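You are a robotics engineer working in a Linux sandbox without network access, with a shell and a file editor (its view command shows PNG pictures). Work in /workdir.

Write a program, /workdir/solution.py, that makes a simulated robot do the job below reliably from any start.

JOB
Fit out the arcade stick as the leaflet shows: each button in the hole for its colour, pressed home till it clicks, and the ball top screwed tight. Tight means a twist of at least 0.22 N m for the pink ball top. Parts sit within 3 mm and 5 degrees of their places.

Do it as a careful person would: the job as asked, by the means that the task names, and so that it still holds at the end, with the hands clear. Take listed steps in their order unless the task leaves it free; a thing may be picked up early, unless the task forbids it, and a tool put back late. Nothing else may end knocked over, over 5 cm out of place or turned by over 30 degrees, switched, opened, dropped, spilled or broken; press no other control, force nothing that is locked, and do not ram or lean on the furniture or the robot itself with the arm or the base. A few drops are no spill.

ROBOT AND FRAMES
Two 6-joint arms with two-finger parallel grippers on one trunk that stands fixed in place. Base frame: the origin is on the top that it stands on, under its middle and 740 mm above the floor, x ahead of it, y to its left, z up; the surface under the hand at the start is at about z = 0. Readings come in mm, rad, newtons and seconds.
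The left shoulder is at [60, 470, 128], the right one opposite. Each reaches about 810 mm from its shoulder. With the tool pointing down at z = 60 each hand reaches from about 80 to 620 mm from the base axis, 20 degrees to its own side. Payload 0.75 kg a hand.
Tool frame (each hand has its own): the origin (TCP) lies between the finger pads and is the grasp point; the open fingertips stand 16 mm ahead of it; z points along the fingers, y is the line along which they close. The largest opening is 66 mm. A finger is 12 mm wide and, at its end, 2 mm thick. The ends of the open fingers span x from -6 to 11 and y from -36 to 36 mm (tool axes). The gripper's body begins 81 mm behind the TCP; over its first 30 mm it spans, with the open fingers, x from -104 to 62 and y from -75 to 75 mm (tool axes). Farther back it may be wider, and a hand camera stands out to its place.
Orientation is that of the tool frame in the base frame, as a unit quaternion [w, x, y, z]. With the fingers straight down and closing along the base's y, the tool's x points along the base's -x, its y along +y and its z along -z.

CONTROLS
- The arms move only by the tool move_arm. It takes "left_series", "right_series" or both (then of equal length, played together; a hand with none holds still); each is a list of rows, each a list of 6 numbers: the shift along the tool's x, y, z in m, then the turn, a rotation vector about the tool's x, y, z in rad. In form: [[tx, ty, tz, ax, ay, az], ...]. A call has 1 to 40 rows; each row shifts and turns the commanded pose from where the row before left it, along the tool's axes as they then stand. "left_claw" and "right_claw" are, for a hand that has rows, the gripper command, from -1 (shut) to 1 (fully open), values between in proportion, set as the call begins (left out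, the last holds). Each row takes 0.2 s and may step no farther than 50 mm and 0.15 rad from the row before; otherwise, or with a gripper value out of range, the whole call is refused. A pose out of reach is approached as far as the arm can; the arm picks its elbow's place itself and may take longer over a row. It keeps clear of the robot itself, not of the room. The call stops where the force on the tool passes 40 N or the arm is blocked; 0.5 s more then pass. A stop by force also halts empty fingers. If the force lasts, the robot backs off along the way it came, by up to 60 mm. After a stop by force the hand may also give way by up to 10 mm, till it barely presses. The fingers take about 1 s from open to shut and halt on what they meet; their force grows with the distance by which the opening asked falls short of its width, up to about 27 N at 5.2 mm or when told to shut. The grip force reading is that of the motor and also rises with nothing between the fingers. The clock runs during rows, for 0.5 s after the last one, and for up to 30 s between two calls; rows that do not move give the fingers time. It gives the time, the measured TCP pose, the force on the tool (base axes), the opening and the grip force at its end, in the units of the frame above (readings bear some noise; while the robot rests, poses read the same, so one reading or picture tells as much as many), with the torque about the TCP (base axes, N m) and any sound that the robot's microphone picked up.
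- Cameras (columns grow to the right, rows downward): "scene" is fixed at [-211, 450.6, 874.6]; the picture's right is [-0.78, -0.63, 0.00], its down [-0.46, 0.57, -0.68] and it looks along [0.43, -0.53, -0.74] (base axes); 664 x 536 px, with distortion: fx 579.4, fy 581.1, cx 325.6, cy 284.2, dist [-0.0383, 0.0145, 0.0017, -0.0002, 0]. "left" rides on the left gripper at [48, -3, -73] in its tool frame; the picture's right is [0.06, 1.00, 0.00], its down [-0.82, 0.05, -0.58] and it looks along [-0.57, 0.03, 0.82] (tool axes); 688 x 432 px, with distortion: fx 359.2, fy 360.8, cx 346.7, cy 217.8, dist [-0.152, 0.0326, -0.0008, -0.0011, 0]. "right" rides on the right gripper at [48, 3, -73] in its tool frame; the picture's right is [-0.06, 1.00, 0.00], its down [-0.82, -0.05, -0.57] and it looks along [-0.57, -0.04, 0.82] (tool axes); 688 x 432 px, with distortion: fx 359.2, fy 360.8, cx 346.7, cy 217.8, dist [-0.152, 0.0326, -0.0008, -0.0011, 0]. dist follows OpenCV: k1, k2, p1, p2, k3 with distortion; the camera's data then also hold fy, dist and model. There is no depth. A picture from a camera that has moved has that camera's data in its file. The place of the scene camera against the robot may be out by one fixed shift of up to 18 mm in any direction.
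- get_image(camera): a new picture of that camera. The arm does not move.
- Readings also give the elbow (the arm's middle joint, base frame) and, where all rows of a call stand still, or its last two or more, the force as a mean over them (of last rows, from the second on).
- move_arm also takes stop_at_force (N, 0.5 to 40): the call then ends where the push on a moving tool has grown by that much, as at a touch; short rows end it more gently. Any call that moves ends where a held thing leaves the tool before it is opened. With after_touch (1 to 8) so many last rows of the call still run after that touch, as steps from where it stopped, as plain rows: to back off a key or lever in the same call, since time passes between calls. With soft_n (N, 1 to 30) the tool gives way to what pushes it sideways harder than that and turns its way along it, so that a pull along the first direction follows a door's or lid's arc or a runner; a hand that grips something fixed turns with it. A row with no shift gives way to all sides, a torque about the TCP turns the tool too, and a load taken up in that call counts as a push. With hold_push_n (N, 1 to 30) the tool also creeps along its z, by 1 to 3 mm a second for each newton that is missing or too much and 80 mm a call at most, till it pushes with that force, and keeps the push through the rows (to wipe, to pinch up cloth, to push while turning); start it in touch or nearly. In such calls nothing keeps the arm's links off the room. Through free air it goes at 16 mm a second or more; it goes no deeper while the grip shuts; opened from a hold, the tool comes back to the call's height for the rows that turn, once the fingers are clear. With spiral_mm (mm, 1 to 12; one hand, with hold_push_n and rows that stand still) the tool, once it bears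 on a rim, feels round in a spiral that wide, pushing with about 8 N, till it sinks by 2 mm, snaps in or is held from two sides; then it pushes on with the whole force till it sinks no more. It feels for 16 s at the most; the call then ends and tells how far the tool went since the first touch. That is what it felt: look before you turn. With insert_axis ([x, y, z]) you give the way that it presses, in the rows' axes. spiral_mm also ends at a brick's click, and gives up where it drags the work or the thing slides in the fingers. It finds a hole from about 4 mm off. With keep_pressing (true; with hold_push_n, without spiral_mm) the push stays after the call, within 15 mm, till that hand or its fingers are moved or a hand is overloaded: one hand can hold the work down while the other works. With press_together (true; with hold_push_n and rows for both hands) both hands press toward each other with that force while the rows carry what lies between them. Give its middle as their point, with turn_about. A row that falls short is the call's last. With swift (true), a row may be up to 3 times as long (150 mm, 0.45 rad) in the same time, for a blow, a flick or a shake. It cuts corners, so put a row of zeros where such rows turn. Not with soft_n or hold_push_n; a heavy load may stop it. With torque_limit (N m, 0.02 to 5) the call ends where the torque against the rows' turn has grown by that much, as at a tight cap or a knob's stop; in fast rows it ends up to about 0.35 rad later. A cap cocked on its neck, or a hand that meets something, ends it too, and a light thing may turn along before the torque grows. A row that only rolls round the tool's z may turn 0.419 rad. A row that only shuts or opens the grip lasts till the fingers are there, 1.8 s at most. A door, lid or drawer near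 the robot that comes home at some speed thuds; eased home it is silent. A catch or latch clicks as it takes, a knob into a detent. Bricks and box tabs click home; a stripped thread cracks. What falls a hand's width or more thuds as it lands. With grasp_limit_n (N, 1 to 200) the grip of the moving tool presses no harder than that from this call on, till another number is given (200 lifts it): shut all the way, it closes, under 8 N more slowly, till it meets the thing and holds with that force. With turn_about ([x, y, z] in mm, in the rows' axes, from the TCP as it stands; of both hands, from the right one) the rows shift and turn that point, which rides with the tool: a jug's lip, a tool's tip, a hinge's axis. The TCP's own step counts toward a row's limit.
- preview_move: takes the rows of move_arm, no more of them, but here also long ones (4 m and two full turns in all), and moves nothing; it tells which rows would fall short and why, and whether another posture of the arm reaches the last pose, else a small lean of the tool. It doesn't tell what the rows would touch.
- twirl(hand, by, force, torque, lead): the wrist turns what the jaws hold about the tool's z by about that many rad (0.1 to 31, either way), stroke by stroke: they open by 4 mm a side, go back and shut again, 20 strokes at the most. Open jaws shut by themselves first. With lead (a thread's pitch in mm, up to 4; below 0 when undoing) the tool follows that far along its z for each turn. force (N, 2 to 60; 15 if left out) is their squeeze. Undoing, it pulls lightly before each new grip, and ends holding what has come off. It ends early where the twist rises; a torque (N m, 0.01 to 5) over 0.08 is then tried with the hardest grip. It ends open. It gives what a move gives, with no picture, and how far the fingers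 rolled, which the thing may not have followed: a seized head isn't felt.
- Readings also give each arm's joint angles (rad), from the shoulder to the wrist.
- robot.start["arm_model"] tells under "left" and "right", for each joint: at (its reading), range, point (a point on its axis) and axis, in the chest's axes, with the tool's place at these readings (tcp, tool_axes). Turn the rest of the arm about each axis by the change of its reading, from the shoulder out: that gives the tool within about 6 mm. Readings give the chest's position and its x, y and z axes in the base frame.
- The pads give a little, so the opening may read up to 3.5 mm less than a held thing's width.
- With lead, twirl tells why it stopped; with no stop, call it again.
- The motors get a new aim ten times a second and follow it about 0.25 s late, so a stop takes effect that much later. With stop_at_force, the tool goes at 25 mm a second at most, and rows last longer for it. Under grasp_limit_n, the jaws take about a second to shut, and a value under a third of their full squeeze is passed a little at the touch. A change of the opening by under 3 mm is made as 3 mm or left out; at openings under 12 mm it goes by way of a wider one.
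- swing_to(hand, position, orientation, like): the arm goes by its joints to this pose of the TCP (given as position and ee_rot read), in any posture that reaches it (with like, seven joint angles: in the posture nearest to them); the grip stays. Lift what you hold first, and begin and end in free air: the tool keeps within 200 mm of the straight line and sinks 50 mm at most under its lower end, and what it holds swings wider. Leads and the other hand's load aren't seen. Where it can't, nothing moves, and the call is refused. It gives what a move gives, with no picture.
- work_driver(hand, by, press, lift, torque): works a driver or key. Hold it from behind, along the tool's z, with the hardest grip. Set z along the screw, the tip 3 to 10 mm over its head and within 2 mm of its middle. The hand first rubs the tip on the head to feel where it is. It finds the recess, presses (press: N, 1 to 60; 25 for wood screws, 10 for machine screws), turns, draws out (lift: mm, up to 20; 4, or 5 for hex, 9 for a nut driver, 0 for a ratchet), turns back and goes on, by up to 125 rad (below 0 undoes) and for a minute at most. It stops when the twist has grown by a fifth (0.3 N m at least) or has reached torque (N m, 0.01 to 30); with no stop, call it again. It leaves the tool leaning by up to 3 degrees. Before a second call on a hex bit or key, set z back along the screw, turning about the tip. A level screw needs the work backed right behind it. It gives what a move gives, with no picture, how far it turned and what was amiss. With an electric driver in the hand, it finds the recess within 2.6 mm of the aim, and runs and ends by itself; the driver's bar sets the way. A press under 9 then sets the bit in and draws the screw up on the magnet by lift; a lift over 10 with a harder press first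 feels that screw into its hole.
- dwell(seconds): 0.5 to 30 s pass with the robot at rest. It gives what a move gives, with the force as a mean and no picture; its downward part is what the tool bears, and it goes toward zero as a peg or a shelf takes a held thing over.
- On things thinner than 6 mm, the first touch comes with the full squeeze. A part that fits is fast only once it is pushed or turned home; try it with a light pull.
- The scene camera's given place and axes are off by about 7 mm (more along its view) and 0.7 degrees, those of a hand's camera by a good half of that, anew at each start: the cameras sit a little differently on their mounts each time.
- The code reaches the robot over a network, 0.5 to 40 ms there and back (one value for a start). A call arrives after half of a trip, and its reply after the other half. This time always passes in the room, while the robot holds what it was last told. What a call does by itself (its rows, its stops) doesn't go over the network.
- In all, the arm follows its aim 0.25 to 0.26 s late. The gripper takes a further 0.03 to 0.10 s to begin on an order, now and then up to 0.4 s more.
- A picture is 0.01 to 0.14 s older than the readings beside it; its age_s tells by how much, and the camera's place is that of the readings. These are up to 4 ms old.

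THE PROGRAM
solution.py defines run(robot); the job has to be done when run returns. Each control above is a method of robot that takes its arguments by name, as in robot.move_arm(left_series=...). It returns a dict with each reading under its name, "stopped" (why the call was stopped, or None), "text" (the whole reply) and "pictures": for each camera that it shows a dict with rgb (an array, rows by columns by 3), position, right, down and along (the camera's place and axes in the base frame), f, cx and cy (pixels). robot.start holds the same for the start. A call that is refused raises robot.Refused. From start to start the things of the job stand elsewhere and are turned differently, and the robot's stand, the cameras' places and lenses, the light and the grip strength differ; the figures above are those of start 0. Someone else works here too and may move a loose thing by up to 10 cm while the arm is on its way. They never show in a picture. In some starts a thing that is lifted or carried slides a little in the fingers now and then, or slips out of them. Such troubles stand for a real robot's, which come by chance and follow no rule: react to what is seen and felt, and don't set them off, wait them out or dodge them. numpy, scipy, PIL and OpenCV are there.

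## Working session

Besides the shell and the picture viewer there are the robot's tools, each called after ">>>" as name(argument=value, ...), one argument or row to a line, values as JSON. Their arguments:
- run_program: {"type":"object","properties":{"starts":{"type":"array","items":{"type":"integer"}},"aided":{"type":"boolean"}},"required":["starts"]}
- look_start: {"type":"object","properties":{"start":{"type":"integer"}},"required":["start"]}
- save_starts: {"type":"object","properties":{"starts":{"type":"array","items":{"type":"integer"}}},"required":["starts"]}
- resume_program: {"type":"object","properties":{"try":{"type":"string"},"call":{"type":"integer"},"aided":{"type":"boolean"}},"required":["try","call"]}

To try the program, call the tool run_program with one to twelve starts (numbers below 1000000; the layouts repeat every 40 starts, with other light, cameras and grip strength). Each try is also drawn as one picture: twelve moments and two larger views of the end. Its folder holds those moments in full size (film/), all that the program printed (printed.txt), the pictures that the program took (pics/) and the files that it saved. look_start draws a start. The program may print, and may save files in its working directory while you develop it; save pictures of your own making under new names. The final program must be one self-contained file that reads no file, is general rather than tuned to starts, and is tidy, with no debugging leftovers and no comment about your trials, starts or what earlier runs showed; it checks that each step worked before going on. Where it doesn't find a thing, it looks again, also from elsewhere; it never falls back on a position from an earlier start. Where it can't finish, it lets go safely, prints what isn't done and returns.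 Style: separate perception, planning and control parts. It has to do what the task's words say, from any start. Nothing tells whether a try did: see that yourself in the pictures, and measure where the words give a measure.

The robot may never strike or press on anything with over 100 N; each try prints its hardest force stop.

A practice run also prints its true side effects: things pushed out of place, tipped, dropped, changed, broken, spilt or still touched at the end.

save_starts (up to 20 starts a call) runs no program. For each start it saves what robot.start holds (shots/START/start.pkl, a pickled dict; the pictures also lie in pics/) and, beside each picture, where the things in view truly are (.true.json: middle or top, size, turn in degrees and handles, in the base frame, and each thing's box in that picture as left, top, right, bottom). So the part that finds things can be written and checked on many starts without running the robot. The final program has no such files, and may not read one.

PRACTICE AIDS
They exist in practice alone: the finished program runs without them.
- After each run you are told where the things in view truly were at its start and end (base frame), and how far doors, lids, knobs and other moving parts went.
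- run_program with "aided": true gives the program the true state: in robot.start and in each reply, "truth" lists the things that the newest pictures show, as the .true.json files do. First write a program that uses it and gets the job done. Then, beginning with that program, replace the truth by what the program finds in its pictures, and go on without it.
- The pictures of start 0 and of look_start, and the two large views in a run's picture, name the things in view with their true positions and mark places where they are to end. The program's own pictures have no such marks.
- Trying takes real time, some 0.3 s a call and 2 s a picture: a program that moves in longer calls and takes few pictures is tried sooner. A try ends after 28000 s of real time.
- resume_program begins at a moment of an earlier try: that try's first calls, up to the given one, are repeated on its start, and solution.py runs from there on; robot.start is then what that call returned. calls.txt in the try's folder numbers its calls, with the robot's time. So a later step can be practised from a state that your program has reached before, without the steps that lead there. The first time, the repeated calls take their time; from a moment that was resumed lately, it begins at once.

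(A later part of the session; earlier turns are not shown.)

```bash
cd /workdir && ls dev dev/src && wc -l dev/src/*.py solution.py && cat dev/src/i_job.py
```

```text
dev:
__pycache__
a.png
an1.py
an2.py
an3.py
an4.py
b.png
ba1.pkl
ba1.py
build.py
cal1.py
col0.py
core.py
devtools.py
dims.py
dims2.py
dims3.py
e1.py
e10.py
e2.py
e2b.py
e3.py
e4.py
e5.py
e6.py
e7.py
e8.py
e9.py
finger0.py
finger1.pkl
finger1.py
fobs.pkl
geo0.pkl
geo0.py
kin0.py
lib0.py
lp.py
reach.py
sheet.py
sheet0.png
sheet1.png
sheet2.png
sheet3.png
sheet4.png
sheet5.png
sheet6.png
src
t1.py
t2.py
t_cal.py
t_find.py
track0.pkl
track0.py
vis0.py
viz.py

dev/src:
a_base.py
b_kit.py
c_vision.py
d_parts.py
e_case.py
f_bench.py
g_plan.py
h_arm.py
i_job.py
   168 dev/src/a_base.py
    81 dev/src/b_kit.py
   203 dev/src/c_vision.py
   149 dev/src/d_parts.py
   175 dev/src/e_case.py
   137 dev/src/f_bench.py
   192 dev/src/g_plan.py
   262 dev/src/h_arm.py
   363 dev/src/i_job.py
  1772 solution.py
  3502 total
HOVER = 2.5  # a part is lined up this far above its seat
TIGHTENING = 0.34  # N m, half as much again as the ball top needs


class Job:
    """The steps of the job, each with its checks."""

    def __init__(self, robot):
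        chest = np.array(robot.start["chest position"])
        self.robot = robot
        self.bench = Bench({hand: Chain(robot.start["arm_model"][hand], np.round(chest)) for hand in HANDS})
        self.planner = Planner(self.bench)
        self.arms = {hand: Arm(robot, hand, self.bench.calibration) for hand in HANDS}
        self.blocked = []  # tool axes at which the fingers did not get down beside a part
        self.last_seen = np.array([280.0, 0.0, 0.0])  # where the search for a missing part begins

    # ---- getting about

    def park(self, arm):
        place = np.array([280, 430 * np.sign(arm.chain.shoulder[1]), 230])
        if norm(arm.tool[:3, 3] - place) > 30:
            self._go(arm, pose(pointing_down(0), place), None)

    def _go(self, arm, target, opening):
        here, held = arm.tool, self.bench.held[arm.hand]
        height = self.planner.cruising_height() + max(18.0, held.foot[2] if held else 0.0)
        ways = [self.planner.within_reach(arm.hand, shifted(T, (height - T[2, 3]) * UP))
                for T in (here, target) if T[2, 3] < height - 5]
        if norm((here[:3, 3] - target[:3, 3])[:2]) < 20 and here[2, 3] < target[2, 3] + 10:
            ways = []
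        arm.move(*ways, target, opening=opening)

    def travel(self, arm, target, opening=None):
        """Go to a pose over the things in the way, once the other arm is clear."""
        for other in self.arms.values():
            if other is not arm and norm((other.tool[:3, 3] - target[:3, 3])[:2]) < 330:
                self.park(other)
        self._go(arm, target, opening)

    # ---- looking

    def get_bearings(self):
        """Find the case, learn each arm's errors from several views of it, and look over the parts."""
        calibration = self.bench.calibration
        for arm in self.arms.values():
            calibration.see_fingers(arm.hand, Picture(self.robot.start["pictures"][arm.hand]), arm.gap, True)
        calibration.put_case([280, 0, 0])
        for arm in sorted(self.arms.values(), key=lambda arm: abs(arm.tool[1, 3])):
            self.look_for_case(arm)
            for turn, height, lean in ((0.9, 170, -0.15), (-0.9, 150, 0.0)):
                view = self.look_from_above(arm, self.bench.case[:3, 3], turn, height, lean)
                calibration.see_fingers(arm.hand, view.picture, view.gap)
                if not self.bench.see_case(view):
                    self.look_for_case(arm)
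                note("cal", calibration.last) #DEV
            for x in (330, 190):
                self.survey(arm, overview([x, 0.75 * arm.chain.shoulder[1]]))

    def look_from_above(self, arm, point, turn=0.0, height=220.0, lean=0.0):
        yaw = arm.chain.outward(point) + turn
        T = pose(pointing_down(yaw, lean), [*(point - 10 * bearing(yaw))[:2], height])
        opening = None if self.bench.held[arm.hand] else FULL_OPENING
        self.travel(arm, self.planner.within_reach(arm.hand, T, 0.93), opening)
        return arm.view()

    def look_for_case(self, arm):
        last = self.bench.case[:3, 3]
        for shift, turn in (((0, 0), 0.0), ((0, -120), 0.4), ((0, 120), -0.4), ((-100, 0), 0.0), ((100, 0), 0.8)):
            if self.bench.find_case(self.look_from_above(arm, last + [*shift, 0], turn)):
                note("case", self.bench.calibration.x[:3], self.bench.calibration.score, self.bench.calibration.last) #DEV
                return
        raise Trouble("the case is not to be seen")

    def survey(self, arm, viewpoint):
        self.travel(arm, viewpoint, FULL_OPENING)
        seen = self.bench.see_parts(arm.view())
        note("survey", arm.hand, viewpoint[:3, 3], seen) #DEV

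    def find(self, kind):
        """The loose parts of a kind. If none is known, the table is searched."""
        views = iter(self.planner.viewpoints(self.last_seen))
        while not any(part.kind is kind for part in self.bench.loose):
            hand, viewpoint = next(views, (None, None))
            if hand is None:
                raise Missing("no %s is to be seen" % kind.name)
            self.survey(self.arms[hand], viewpoint)
        return [part for part in self.bench.loose if part.kind is kind]

    def look_at_case(self, arm):
        view = arm.view()
        if not self.bench.see_case(view):
            self.look_for_case(arm)
            raise Trouble("the case is not where it was")
        return view

    def look_at_work(self, arm, slide=2.0):
        """Measure the held part and the case in one picture. Returns the part's pose in the case's frame."""
        view = arm.view()
        if not self.bench.see_held(view, slide):
            raise Trouble("the part does not show in the fingers")
        if not self.bench.see_case(view):
            self.look_for_case(arm)
            raise Trouble("the case is not where it was")
        return inverse(self.bench.case) @ arm.tool @ self.bench.held[arm.hand].pose

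    # ---- picking up and setting down

    def hover_over(self, arm, part, lean):
        """Bring the open fingers over a part and measure it from there. Returns it and the tool's axes."""
        shape, opening = part.kind.shape, opening_for(part.kind.shape)
        for _ in range(3):
            self.last_seen = part.foot
            axes = self.planner.tool_axes(arm.hand, shape, part.foot, lean, opening, part, self.blocked)
            if axes is None:
                raise Trouble("the %s is out of reach" % part.kind.name)
            self.travel(arm, shifted(grasp_pose(shape, part.foot, axes), (shape.height / 2 + 16) * UP), opening)
            view = self.look_at_case(arm) if self.bench.on_panel(part.foot) else arm.view()
            self.bench.loose.remove(part)
            seen = [p for p in self.bench.see_parts(view, radius=130) if p.kind is part.kind]
            if not seen:
                break
            part = min(seen, key=lambda p: norm(p.foot - self.last_seen))
            note("hover", part, "moved", part.foot - self.last_seen) #DEV
            if norm((part.foot - self.last_seen)[:2]) < 8:
                return part, axes
        raise Trouble("the %s is not where it was" % part.kind.name)

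    def pick(self, arm, part, lean):
        part, axes = self.hover_over(arm, part, lean)
        shape = part.kind.shape
        grasp = grasp_pose(shape, part.foot, axes)
        touches = carry(grasp, FINGERTIP)[2] < part.foot[2] and abs(part.foot[2] - PEG_HEIGHT) > 6
        if touches:
            arm.approach(shifted(grasp, 7 * UP))
        arm.move(grasp, step=10, free=not touches)
        note("down", carry(inverse(grasp), arm.tool[:3, 3])) #DEV
        if not touches and 1.5 < norm(arm.tool[:3, 3] - grasp[:3, 3]) < 6:
            arm.approach(grasp)
            note("again", carry(inverse(grasp), arm.tool[:3, 3])) #DEV
        if arm.tool[2, 3] - grasp[2, 3] > (5 if touches else 3) or norm(arm.tool[:3, 3] - grasp[:3, 3]) > 6:
            self.blocked.append(axes)
            raise Trouble("the fingers did not get down beside the %s" % part.kind.name)
        arm.grip(0)
        self.bench.loose.remove(part)
        note("gripped", arm.gap) #DEV
        if not -5.5 < arm.gap - 2 * shape.radius < 1:
            arm.grip(opening_for(shape))
            raise Trouble("the fingers missed the %s" % part.kind.name)
        self.blocked = []
        self.bench.held[arm.hand] = Part(part.kind, inverse(arm.tool) @ part.pose)
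        self.bench.held[arm.hand].pose[1, 3] = 0

    def let_go(self, arm, by):
        """Open the fingers a little and draw them up off the part."""
        shape = self.bench.held[arm.hand].kind.shape
        arm.grip(2 * shape.radius + by)
        self.bench.held[arm.hand] = None
        arm.move(self.planner.within_reach(arm.hand, shifted(arm.tool, (shape.height / 2 + 8) * UP)), step=12)

    def carry_to(self, arm, seat, lean):
        """Bring the held part high over a point of the case. Returns the tool's axes for working there."""
        held, foot = self.bench.held[arm.hand], carry(self.bench.case, seat)
        axes = self.planner.tool_axes(arm.hand, held.kind.shape, foot, lean, 2 * held.kind.shape.radius + 8)
        if axes is None:
            raise Trouble("the place for the %s is out of reach" % held.kind.name)
        height = max(self.planner.cruising_height(), foot[2] + 15)
        self.travel(arm, self.planner.within_reach(arm.hand, placing_pose(held, [*foot[:2], height], axes)))
        return axes

    def set_down(self, arm, spot, lean):
        held, seat = self.bench.held[arm.hand], carry(inverse(self.bench.case), spot)
        axes = self.carry_to(arm, seat, lean)
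        self.look_at_work(arm)
        target = placing_pose(held, carry(self.bench.case, seat), axes)
        target = shifted(target, max(0.0, PANEL_HEIGHT - carry(target, FINGER_NEAR_TIP)[2]) * UP)
        arm.move(shifted(target, 7 * UP), step=12)
        arm.move(shifted(target, -1.5 * UP), step=4, free=False)
        note("set down", carry(inverse(self.bench.case) @ arm.tool, held.foot) - seat) #DEV
        self.last_seen = np.array([*carry(arm.tool, held.foot)[:2], PANEL_HEIGHT])
        self.bench.loose.append(Part(held.kind, pose(None, self.last_seen), 1.0))
        self.let_go(arm, 14)

    # ---- fitting

    def line_up(self, arm, seat, axes, tolerance=0.9):
        """Bring the held part upright to just over a point of the case."""
        held = self.bench.held[arm.hand]
        for attempt in range(7):
            T = self.look_at_work(arm, 2.0 if attempt == 0 else 0.7)
            error, tilt = T[:3, 3] - seat - HOVER * UP, angle_between(T[:3, 2], UP)
            note("line up", error, "tilt %.1f" % np.degrees(tilt), "in hand", held.foot, np.degrees(held.pose[:2, 2]), "q %.2f" % held.quality, self.bench.calibration.last) #DEV
            if norm(error[:2]) < tolerance + 0.1 * attempt and abs(error[2]) < HOVER and tilt < 0.035:
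                return
            target = placing_pose(held, carry(self.bench.case, seat + HOVER * UP), axes)
            if error[2] > 7:
                arm.move(shifted(target, 8 * UP), step=12)
                arm.approach(shifted(target, 3 * UP))
            arm.approach(target)
            if norm((arm.tool[:3, 3] - target[:3, 3])[:2]) > tolerance + 0.1 * attempt:
                note("  missed by", arm.tool[:3, 3] - target[:3, 3]) #DEV
                arm.approach(target)

    def height_over(self, arm, seat):
        """How far the foot of the held part is above a point of the case."""
        return carry(arm.tool, self.bench.held[arm.hand].foot)[2] - PANEL_HEIGHT - seat[2]

    def lower(self, arm, seat, depth):
        """Lower the held part straight down to a depth under a point of the case."""
        arm.move(shifted(arm.tool, -(self.height_over(arm, seat) + depth) * UP), step=4, free=False)

    def sink(self, arm, seat, depth):
        """Twist the held part down to a depth under a point of the case. Returns where it got, from that point."""
        held, above = self.bench.held[arm.hand], max(0.0, self.height_over(arm, seat))
        quick, slow = int(above / 2) + 1, 18 if held.kind is DUST_WASHER else 11
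        search = 1.5 * np.clip((np.arange(quick + slow) - quick) / 8, 0, 1) * (held.kind is DUST_WASHER)
        arm.twist_down(carry(arm.tool, held.foot), [above / quick] * quick + [depth / slow] * slow, search)
        T = self.look_at_work(arm, 0.2)
        note("sunk", T[:3, 3] - seat, "tilt %.1f" % np.degrees(angle_between(T[:3, 2], UP)), "in hand", held.foot, np.degrees(held.pose[:2, 2]), "q %.2f" % held.quality, self.bench.calibration.last, arm.force) #DEV
        return T[:3, 3] - seat

    def enter(self, arm, start, seat, axes):
        """Line the held part up over a point and sink it past its seat. If it catches, aim against the miss."""
        aside = np.zeros(3)
        for _ in range(6):
            self.line_up(arm, start + aside, axes)
            miss = self.sink(arm, seat, 5.0)
            if -3 < miss[2] < -0.7:
                miss = self.sink(arm, seat, 4.0)
            if miss[2] < -3:
                return
            self.lower(arm, start, -5)
            aside[:2] = np.clip(0.5 * (aside - miss)[:2], -1.2, 1.2)
        raise Trouble("the %s does not go in" % self.bench.held[arm.hand].kind.name)

    def press(self, arm, hole, kind):
        """Press a button that sits in its hole with the shut fingertips. True once it has clicked."""
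        top = carry(self.bench.case, HOLE_PLACES[hole] + (kind.shape.height - BUTTON_DEPTH) * UP)
        axes = arm.tool[:3, :3]
        touching, clicks = pose(axes, top - axes @ FINGERTIP), arm.clicks
        arm.grip(0)
        arm.move(shifted(touching, 5 * UP), step=5, free=False)
        note("over button", arm.tool[:3, 3] - touching[:3, 3]) #DEV
        for beyond in (12, 19, 26):
            arm.shove(touching, beyond)
            note("press", beyond, arm.tool[:3, 3] - touching[:3, 3], arm.force, arm.clicks - clicks) #DEV
            if arm.clicks > clicks:
                break
        arm.move(shifted(touching, 15 * UP), step=10)
        return arm.clicks > clicks

    def check_fitted(self, arm, kind, seat):
        """How far above its seat a part is that has been let go there."""
        T = self.bench.see_fitted(self.look_at_case(arm), kind, seat)
        note("fitted", kind.name, "q %.2f" % self.bench.last, None if T is None else (T[:3, 3] - seat, round(np.degrees(angle_between(T[:3, 2], UP)), 1))) #DEV
        return np.inf if T is None else T[2, 3] - seat[2]

    def put_button(self, arm, hole, lean):
        kind, clicks, seat = self.bench.held[arm.hand].kind, arm.clicks, HOLE_PLACES[hole]
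        self.enter(arm, seat, seat, self.carry_to(arm, seat, lean))
        self.lower(arm, seat, 9.0)
        self.let_go(arm, 8)
        self.bench.seated[hole] = kind
        self.check_fitted(arm, kind, seat - BUTTON_DEPTH * UP)
        if arm.clicks == clicks and not self.press(arm, hole, kind):
            print("The %s in hole %d did not click." % (kind.name, hole))

    def put_on_shaft(self, arm, lean):
        kind, top = self.bench.held[arm.hand].kind, seat_of(None)
        axes = self.carry_to(arm, top, lean)
        if kind is SHAFT_SLEEVE:
            self.enter(arm, top, SHAFT + BARE_SHAFT.rim * UP, axes)
            self.lower(arm, SHAFT, 0.0)
        else:
            self.enter(arm, SHAFT + SLEEVE.height * UP, SHAFT + SLEEVE.height * UP, axes)
            self.lower(arm, SHAFT, -5.0)
        self.let_go(arm, 12)
        self.bench.stack.append(kind)
        self.check_fitted(arm, kind, SHAFT)

    def screw_on(self, arm):
        """Set the ball top on the thread, run it down with a light grip and tighten it with a firm one."""
        top = seat_of(None)
        axes = self.carry_to(arm, top, 0.0)
        self.line_up(arm, top, axes)
        height = top[2] + self.sink(arm, top, 4.5)[2]
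        self.bench.held[arm.hand] = None
        self.bench.stack.append(BALL_TOP)
        first, last = self.planner.roll_range(arm.tool, arm.roll)
        for stroke in range(30):
            foot = carry(self.bench.case, SHAFT + max(height, SLEEVE.height) * UP)
            target = grasp_pose(BALL, foot, turn_onto(arm.tool[:3, 2], -UP) @ arm.tool[:3, :3])
            if stroke and norm(arm.tool[:3, 3] - target[:3, 3]) > 2:
                arm.approach(target)
            arm.relax(target)
            arm.grip(0, 10)
            before = arm.roll
            stopped = arm.roll_to(last, torque_limit=0.15)
            height -= (arm.roll - before) / (2 * np.pi)
            note("stroke", "%.2f -> %.2f" % (before, arm.roll), "height %.1f" % height, "off", arm.tool[:3, 3] - target[:3, 3], "gap", arm.gap, arm.twist, stopped) #DEV
            arm.grip(2 * BALL.radius + 8)
            arm.roll_to(first)
            if stopped or height < SLEEVE.height - 2:
                arm.grip(0)
                stopped = arm.roll_to(first + 1.2, 0.05, torque_limit=TIGHTENING)
                note("tighten", arm.roll - first, arm.twist, arm.gap, stopped) #DEV
                truth(self, "ball", arm.hand) #DEV
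                if stopped and TEST_LOOSEN: #DEV
                    arm.grip(43); arm.grip(0); truth(self, "ball", arm.hand) #DEV
                    for k in range(10): arm.roll_to(arm.roll - 0.03); note("loosen", arm.roll - first, arm.twist) #DEV
                    truth(self, "ball", arm.hand) #DEV
                arm.grip(2 * BALL.radius + 14)
                if stopped:
                    break
        arm.move(self.planner.within_reach(arm.hand, shifted(arm.tool, 30 * UP)), step=12)
        self.check_fitted(arm, BALL_TOP, SHAFT + SLEEVE.height * UP)

    # ---- the job

    def advance(self, kind, hole):
        """Take a part of a kind to its place, or else to where the other hand can. True if it is in its place."""
        route = self.planner.route(self.find(kind), hole)
        if route is None:
            raise Trouble("the %s is out of reach" % kind.name)
        note("ROUTE", kind.name, hole, route.hand, np.degrees(route.lean), route.spot) #DEV
        arm = self.arms[route.hand]
        self.pick(arm, route.part, route.lean)
        if route.spot is not None:
            self.set_down(arm, route.spot, route.lean)
        elif hole is not None:
            self.put_button(arm, hole, route.lean)
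        elif kind is BALL_TOP:
            self.screw_on(arm)
        else:
            self.put_on_shaft(arm, route.lean)
        return route.spot is None

    def empty_hands(self):
        """After trouble: note what has slipped out, and set down what is still held."""
        for arm in self.arms.values():
            held = self.bench.held[arm.hand]
            if held and arm.gap < held.kind.shape.radius:
                self.bench.held[arm.hand], self.last_seen = None, arm.tool[:3, 3]
                truth(self, held.kind.name.split()[0]) #DEV
            elif held:
                self.set_down(arm, *self.planner.nearest_spot(arm.hand, held))

    def fit(self, kind, hole):
        """One step of the leaflet. Returns None, or the trouble that stayed in its way."""
        trouble = None
        for _ in range(8):
            try:
                self.empty_hands()
                if self.advance(kind, hole):
                    return None
            except Missing as missing:
                return missing
            except Trouble as new_trouble:
                trouble = new_trouble
                print("Trying again:", trouble)
        return trouble


TEST_LOOSEN = False #DEV
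```

```bash
cd /workdir && cat dev/e10.py dev/devtools.py && cat dev/src/h_arm.py
```

```text
TEST_LOOSEN=True
def run(robot):
    J=start_job(robot)
    try:
        J.get_bearings()
        for kind,hole in LEAFLET:
            t=J.fit(kind,hole)
            if t: print('FAILED',kind.name,hole,t); break
        for a in J.arms.values(): J.park(a)
        truth(J)
    except Exception: traceback.print_exc(file=sys.stdout)
    finally: save_log()
import pickle, time, sys, traceback
np.set_printoptions(precision=2, suppress=True, linewidth=200)
LOG=dict(calls=[],views=[]); JOB=[None]
class Rec:
    """logs calls"""
    def __init__(s,robot): s.r=robot; s.start=robot.start; s.Refused=robot.Refused; s.last=robot.start
    def __getattr__(s,name):
        def f(**k):
            r=getattr(s.r,name)(**k); LOG['calls'].append((name,k,{a:b for a,b in r.items() if a!='pictures'}))
            if 'clock' in r: s.last=r
            if name=='move_arm' and (r['stopped'] or 'heard' in r['text']): note('   <<',extra(r))
            return r
        return f
def extra(r):
    return ' | '.join(l for l in r['text'].split('\n') if not l.startswith(('left_','right_','chest','clock','left joints','right joints')))
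def note(*a):
    print('[%d %.0fs]'%(len(LOG['calls']),JOB[0].robot.last['clock'] if JOB[0] else 0),*a)
_view=Arm.view
def view(self):
    v=_view(self); b=JOB[0].bench; cal=b.calibration; h=b.held[self.hand]
    LOG['views'].append(dict(call=len(LOG['calls']),hand=self.hand,q=v.q,gap=v.gap,f=v.picture.focal,c=v.picture.centre,dist=v.picture.dist,x=cal.x.copy(),P=cal.covariance.copy(),
        seated={k:n.name for k,n in b.seated.items()},stack=[k.name for k in b.stack],loose=[(p.kind.name,p.pose.copy()) for p in b.loose],held=h and (h.kind.name,h.pose.copy())))
    return v
Arm.view=view
def truth(J,name='',cam='scene'):
    r=J.robot.get_image(camera=cam)
    for t in r.get('truth',[]):
        if name in t['name']: print('   truth',t['name'],t['centre'],'in case',carry(inverse(J.bench.case),t['centre']),t['foot_top_z'],'tilt',t['tilt'],'yaw',t['yaw'])
def start_job(robot):
    JOB[0]=Job(Rec(robot)); LOG['model']=robot.start['arm_model']; return JOB[0]
def save_log(): pickle.dump(LOG,open('log.pkl','wb'))
# =====================================================================================
# Control
# =====================================================================================

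COMPLIANCE = np.array([1.0, 1.0, 1.0, 4.0, 4.0, 4.0])  # of the joints, against one another
TWIST = 0.12 * np.array([0, 1, 2, 2, 1, 0, -1, -2, -2, -1])


class Trouble(Exception):
    """A step did not work as planned."""


class Missing(Trouble):
    """A part is nowhere to be found."""


class Friction:
    """A Kalman filter for the lead that each joint's command needs: a bias, plus or minus a dead band.

    The robot does not tell its commanded pose, so the error in the tally that is kept of it is learned too.
    """

    TALLY, BIAS, SAG, BAND = slice(0, 6), slice(6, 12), slice(12, 14), slice(14, 20)
    SPREAD = np.r_[np.zeros(6), 0.002, 0.006, 0.005, 0.002, 0.004, 0.002, 0.004, 0.004, [0.3] * 6]

    def __init__(self, chain):
        self.chain = chain
        self.x = np.r_[np.zeros(14), 0.8, 0.95, 0.9, 0.6, 0.6, 0.7]
        self.covariance = np.diag(self.SPREAD ** 2)

    def _model(self, q, direction):
        """The usual bias of each joint, and how the lead follows from x."""
        reach = norm((self.chain.wrist(self.chain.forward(q)) - self.chain.shoulder)[:2])
        H = np.zeros((6, len(self.x)))
        H[:, self.BIAS] = np.eye(6)
        H[1:3, self.SAG] = np.eye(2) * (reach - 450) / 200
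        H[:, self.BAND] = np.diag(direction * np.array([3.5, 0.046 * reach, 7.2, 3.0, 6.0, 4.5]) / 1000)
        return np.array([0, -0.026 * reach - 2, -2.7, 0, 0, 0]) / 1000, H

    @staticmethod
    def _at(place):
        """Takes a shift and a turn about the base's origin to a shift and a turn about a place."""
        return np.block([[np.eye(3), np.cross(np.eye(3), place).T], [np.zeros((3, 3)), np.eye(3)]])

    def lead(self, q, direction):
        usual, H = self._model(q, direction)
        return usual + H @ self.x

    def doubt_tally(self, place, shift, turn):
        back = np.linalg.inv(self._at(place))
        self.covariance[self.TALLY, :] = self.covariance[:, self.TALLY] = 0
        self.covariance[self.TALLY, self.TALLY] = back @ np.diag([shift] * 3 + [turn] * 3) ** 2 @ back.T

    def learn(self, q, direction, lead, travel):
        """Take in the lead with which the joints that have a direction came to rest in free air.

        Returns the correction to the commanded pose, as a pose in the base frame.
        """
        self.covariance[self.BIAS, self.BIAS] += np.eye(6) * (0.0004 + 0.0015 * min(travel, 1.0)) ** 2
        surprise, H, used = lead - self.lead(q, direction), self._model(q, direction)[1], direction != 0
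        H[:, self.TALLY] = -np.linalg.solve(self.chain.jacobian(q), self._at(self.chain.forward(q)[:3, 3]))
        H = H[used]
        gain = self.covariance @ H.T @ np.linalg.inv(H @ self.covariance @ H.T + 0.0028 ** 2 * np.eye(len(H)))
        self.x += gain @ surprise[used]
        self.covariance -= gain @ H @ self.covariance
        self.x[self.BAND] = np.clip(self.x[self.BAND], 0.2, 2.0)
        correction, self.x[self.TALLY] = small_pose(self.x[self.TALLY]), 0
        return correction


class Arm:
    """Moves one arm to true poses, making up for the dead band that friction gives each joint."""

    def __init__(self, robot, hand, calibration):
        self.robot, self.hand, self.calibration = robot, hand, calibration
        self.chain = calibration.chains[hand]
        self.friction = Friction(self.chain)
        self.reply, self.clicks = robot.start, 0
        self.q = self._joints(robot.start)
        self.lose_track()

    # ---- readings

    def _joints(self, reply):
        w, x, y, z = reply[self.hand + "_ee_rot"]
        read = pose(Rotation.from_quat([x, y, z, w]).as_matrix(), reply[self.hand + "_position"])
        return self.chain.solve(read, np.array(reply[self.hand + "_joint angles"])[self.chain.used])

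    def _arrive(self, q):
        self.calibration.moved(self.hand, 250 * norm(q - self.q))
        self.q = q

    def take(self, reply):
        self.reply = reply
        self.clicks += len(re.findall(r"snap|click", " ".join(re.findall(r"heard:.*", reply["text"]))))
        self._arrive(self._joints(reply))
        return reply

    def lose_track(self):
        """After a call in which the robot moved the command by itself."""
        self.command = self.chain.forward(self.q)
        self.friction.doubt_tally(self.command[:3, 3], 6.0, 0.015)

    @property
    def tool(self):
        return self.calibration.tool(self.hand, self.q)

    @property
    def camera(self):
        return self.calibration.camera(self.hand, self.q)

    @property
    def gap(self):
        return self.reply[self.hand + "_finger_gap"]

    @property
    def force(self):
        return np.array(self.reply[self.hand + "_contact_force"])

    @property
    def twist(self):
        """The torque with which the hand turns something clockwise from above."""
        return self.reply[self.hand + "_ft_torque"][2]

    def view(self):
        picture = Picture(self.robot.get_image(camera=self.hand)["pictures"][self.hand])
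        self._arrive(self.chain.solve(picture.read_pose @ inverse(MOUNT[self.hand]), self.q))
        return View(self.hand, self.q, self.gap, picture)

    # ---- motion

    def _path(self, start, target, step):
        """Motor angles along a straight line to the target pose, easing off towards its end."""
        here = self.calibration.tool(self.hand, start)
        end = self.calibration.motors_for(self.hand, target, self.chain.posture(target))
        turn = max(norm(rotvec(here[:3, :3].T @ target[:3, :3])), np.abs(end - start).max() / 1.5)
        length = max(norm(target[:3, 3] - here[:3, 3]), turn * 320, 0.1)
        left = [0.0]
        while left[-1] < length:
            left.append(left[-1] + min(step, 1.5 + 0.8 * left[-1]))
        path = []
        for share in 1 - np.array(left[-2::-1]) / left[-1]:
            q = start + share * (end - start)
            place = here[:3, 3] + share * (target[:3, 3] - here[:3, 3])
            axes = self.calibration.tool(self.hand, q)[:3, :3]
            path.append(self.calibration.motors_for(self.hand, pose(axes, place), q))
        return path

    def _commands(self, path):
        """Joint commands that drag the joints along the path, the way each joint goes last, and from where."""
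        commands, direction, last, turned_at = [], np.zeros(6), self.q.copy(), self.q.copy()
        resting = self.chain.solve(self.command, self.q) - self.q
        resting = np.clip(resting, self.friction.lead(self.q, -0.7), self.friction.lead(self.q, 0.7))
        for q in path:
            moving = (np.abs(q - last) > 0.0015) | ((q - last) * direction > 0)
            turned_at = np.where(moving & (np.sign(q - last) != direction), last, turned_at)
            direction = np.where(moving, np.sign(q - last), direction)
            last = np.where(moving, q, last)
            commands.append(last + np.where(direction == 0, resting, self.friction.lead(q, direction)))
        return commands, direction, turned_at

    def _rows(self, goal):
        """Rows that take the command to a goal. They are rounded as the robot rounds them."""
        rows = []
        while True:
            step = six(inverse(self.command) @ goal)
            parts = max(1, np.ceil(norm(step[:3]) / 48), np.ceil(norm(step[3:]) / 0.145))
            row = np.round(step / parts / [1000, 1000, 1000, 1, 1, 1], 4)
            self.command = self.command @ small_pose(row * [1000, 1000, 1000, 1, 1, 1])
            rows.append(row.tolist())
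            if parts == 1:
                return rows

    def _send(self, rows, opening=None, squeeze=200):
        claw = {}
        if opening is not None:
            claw = {self.hand + "_claw": float(np.clip(2 * opening / FULL_OPENING - 1, -1, 1)), "grasp_limit_n": squeeze}
        for first in range(0, len(rows), 40):
            reply = self.take(self.robot.move_arm(**{self.hand + "_series": rows[first:first + 40]}, **claw))
            if reply["stopped"]:
                self.lose_track()
                raise Trouble("the %s arm was stopped: %s" % (self.hand, reply["stopped"]))

    def _play(self, commands, opening=None):
        allowed = np.clip(commands, *(self.chain.limits + [0.1, -0.1]).T)
        self._send([row for q in allowed for row in self._rows(self.chain.forward(q))], opening)

    def move(self, *targets, step=35.0, opening=None, free=True):
        """Straight moves from pose to pose, through free air or else into a touch."""
        path = [self.q]
        for target in targets:
            path += self._path(path[-1], target, step)
        commands, direction, turned_at = self._commands(path[1:])
        self._play(commands, opening)
        if norm(self.tool[:3, 3] - targets[-1][:3, 3]) > 30:
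            self.lose_track()
            raise Trouble("the %s arm did not arrive" % self.hand)
        if free:
            self._learn(direction * ((self.q - turned_at) * direction > 0.002), commands[-1], norm(self.q - path[0]))

    def _learn(self, direction, command, travel):
        self.command = self.friction.learn(self.q, direction, command - self.q, travel) @ self.command

    def approach(self, target):
        """Back off and come down slowly, each joint always from the same side: so the error repeats and is learned."""
        goal = self.calibration.motors_for(self.hand, target, self.q)
        descent = goal - self.calibration.motors_for(self.hand, shifted(target, 8 * UP), goal)
        sideways = self.chain.jacobian(goal)[:3]
        usual = np.array([1, 1, 1, -np.sign(sideways[:, 0] @ sideways[:, 3]), 1, 1])
        way = np.where(np.abs(descent) > 0.002, np.sign(descent), usual)
        run_up, lead = way * np.maximum(np.abs(descent), 0.012), self.friction.lead(goal, way)
        self._play([goal - run_up + self.friction.lead(goal, -way)] * 2
                   + list(np.linspace(goal - run_up, goal, 6)[1:] + lead))
        self._learn(way, goal + lead, 0.2)

    def twist_down(self, centre, drops, search=0.0):
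        """Sink by these steps while twisting to and fro about an upright line, so that friction cannot jam a fit.

        Each step may come with a radius in which the waist and the wrist feel about.
        """
        start, path = self.tool, [self.q]
        for k, drop in enumerate(np.cumsum([*drops, 0, 0])):
            twist = TWIST[k % len(TWIST)] * min(1, (len(drops) + 1 - k) / 2)
            T = pose(rot(twist * UP), centre - drop * UP) @ shifted(start, -centre)
            path.append(self.calibration.motors_for(self.hand, T, path[-1]))
        path, levers = np.array(path[1:]), np.linalg.norm(self.chain.jacobian(self.q)[:3], axis=0)
        for joint, pace in ((0, 0.9), (4, 1.25)):
            path[:-2, joint] += search * np.sin(pace * np.arange(len(drops))) / levers[joint]
        self._play(self._commands(path)[0])

    def relax(self, target):
        """Aim at a pose close by from the middle of each dead band, so that no joint creeps away from it."""
        goal = self.calibration.motors_for(self.hand, target, self.q)
        self._play([goal + self.friction.lead(goal, np.zeros(6))])

    @property
    def roll(self):
        return self.q[5] * self.chain.sense

    def roll_to(self, roll, pace=0.41, **limits):
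        """Turn the wrist alone, clockwise from above as roll grows. Returns why it was stopped, or None."""
        count = int(abs(roll - self.roll) / pace) + 1
        step = round((roll - self.roll) / count, 4)
        self.command = self.command @ pose(rot(count * step * UP))
        reply = self.take(self.robot.move_arm(**{self.hand + "_series": [[0, 0, 0, 0, 0, step]] * count}, **limits))
        if reply["stopped"]:
            self.lose_track()
        return reply["stopped"]

    def shove(self, target, beyond):
        """Aim lower than a pose at which the tool bears on something, so that it presses there."""
        goal = self.calibration.motors_for(self.hand, target, self.q)
        down = (self.calibration.motors_for(self.hand, shifted(target, -UP), goal) - goal)
        lever = -self.chain.jacobian(goal)[2]
        give = lever * COMPLIANCE / (lever ** 2 @ COMPLIANCE)
        end = goal + beyond * give + self.friction.lead(goal, np.sign(down) * (np.abs(down) > 3e-4))
        self._play(np.linspace(self.chain.solve(self.command, self.q), end, 5)[1:])

    def grip(self, opening, squeeze=200):
        self._send([[0] * 6], opening, squeeze)
```

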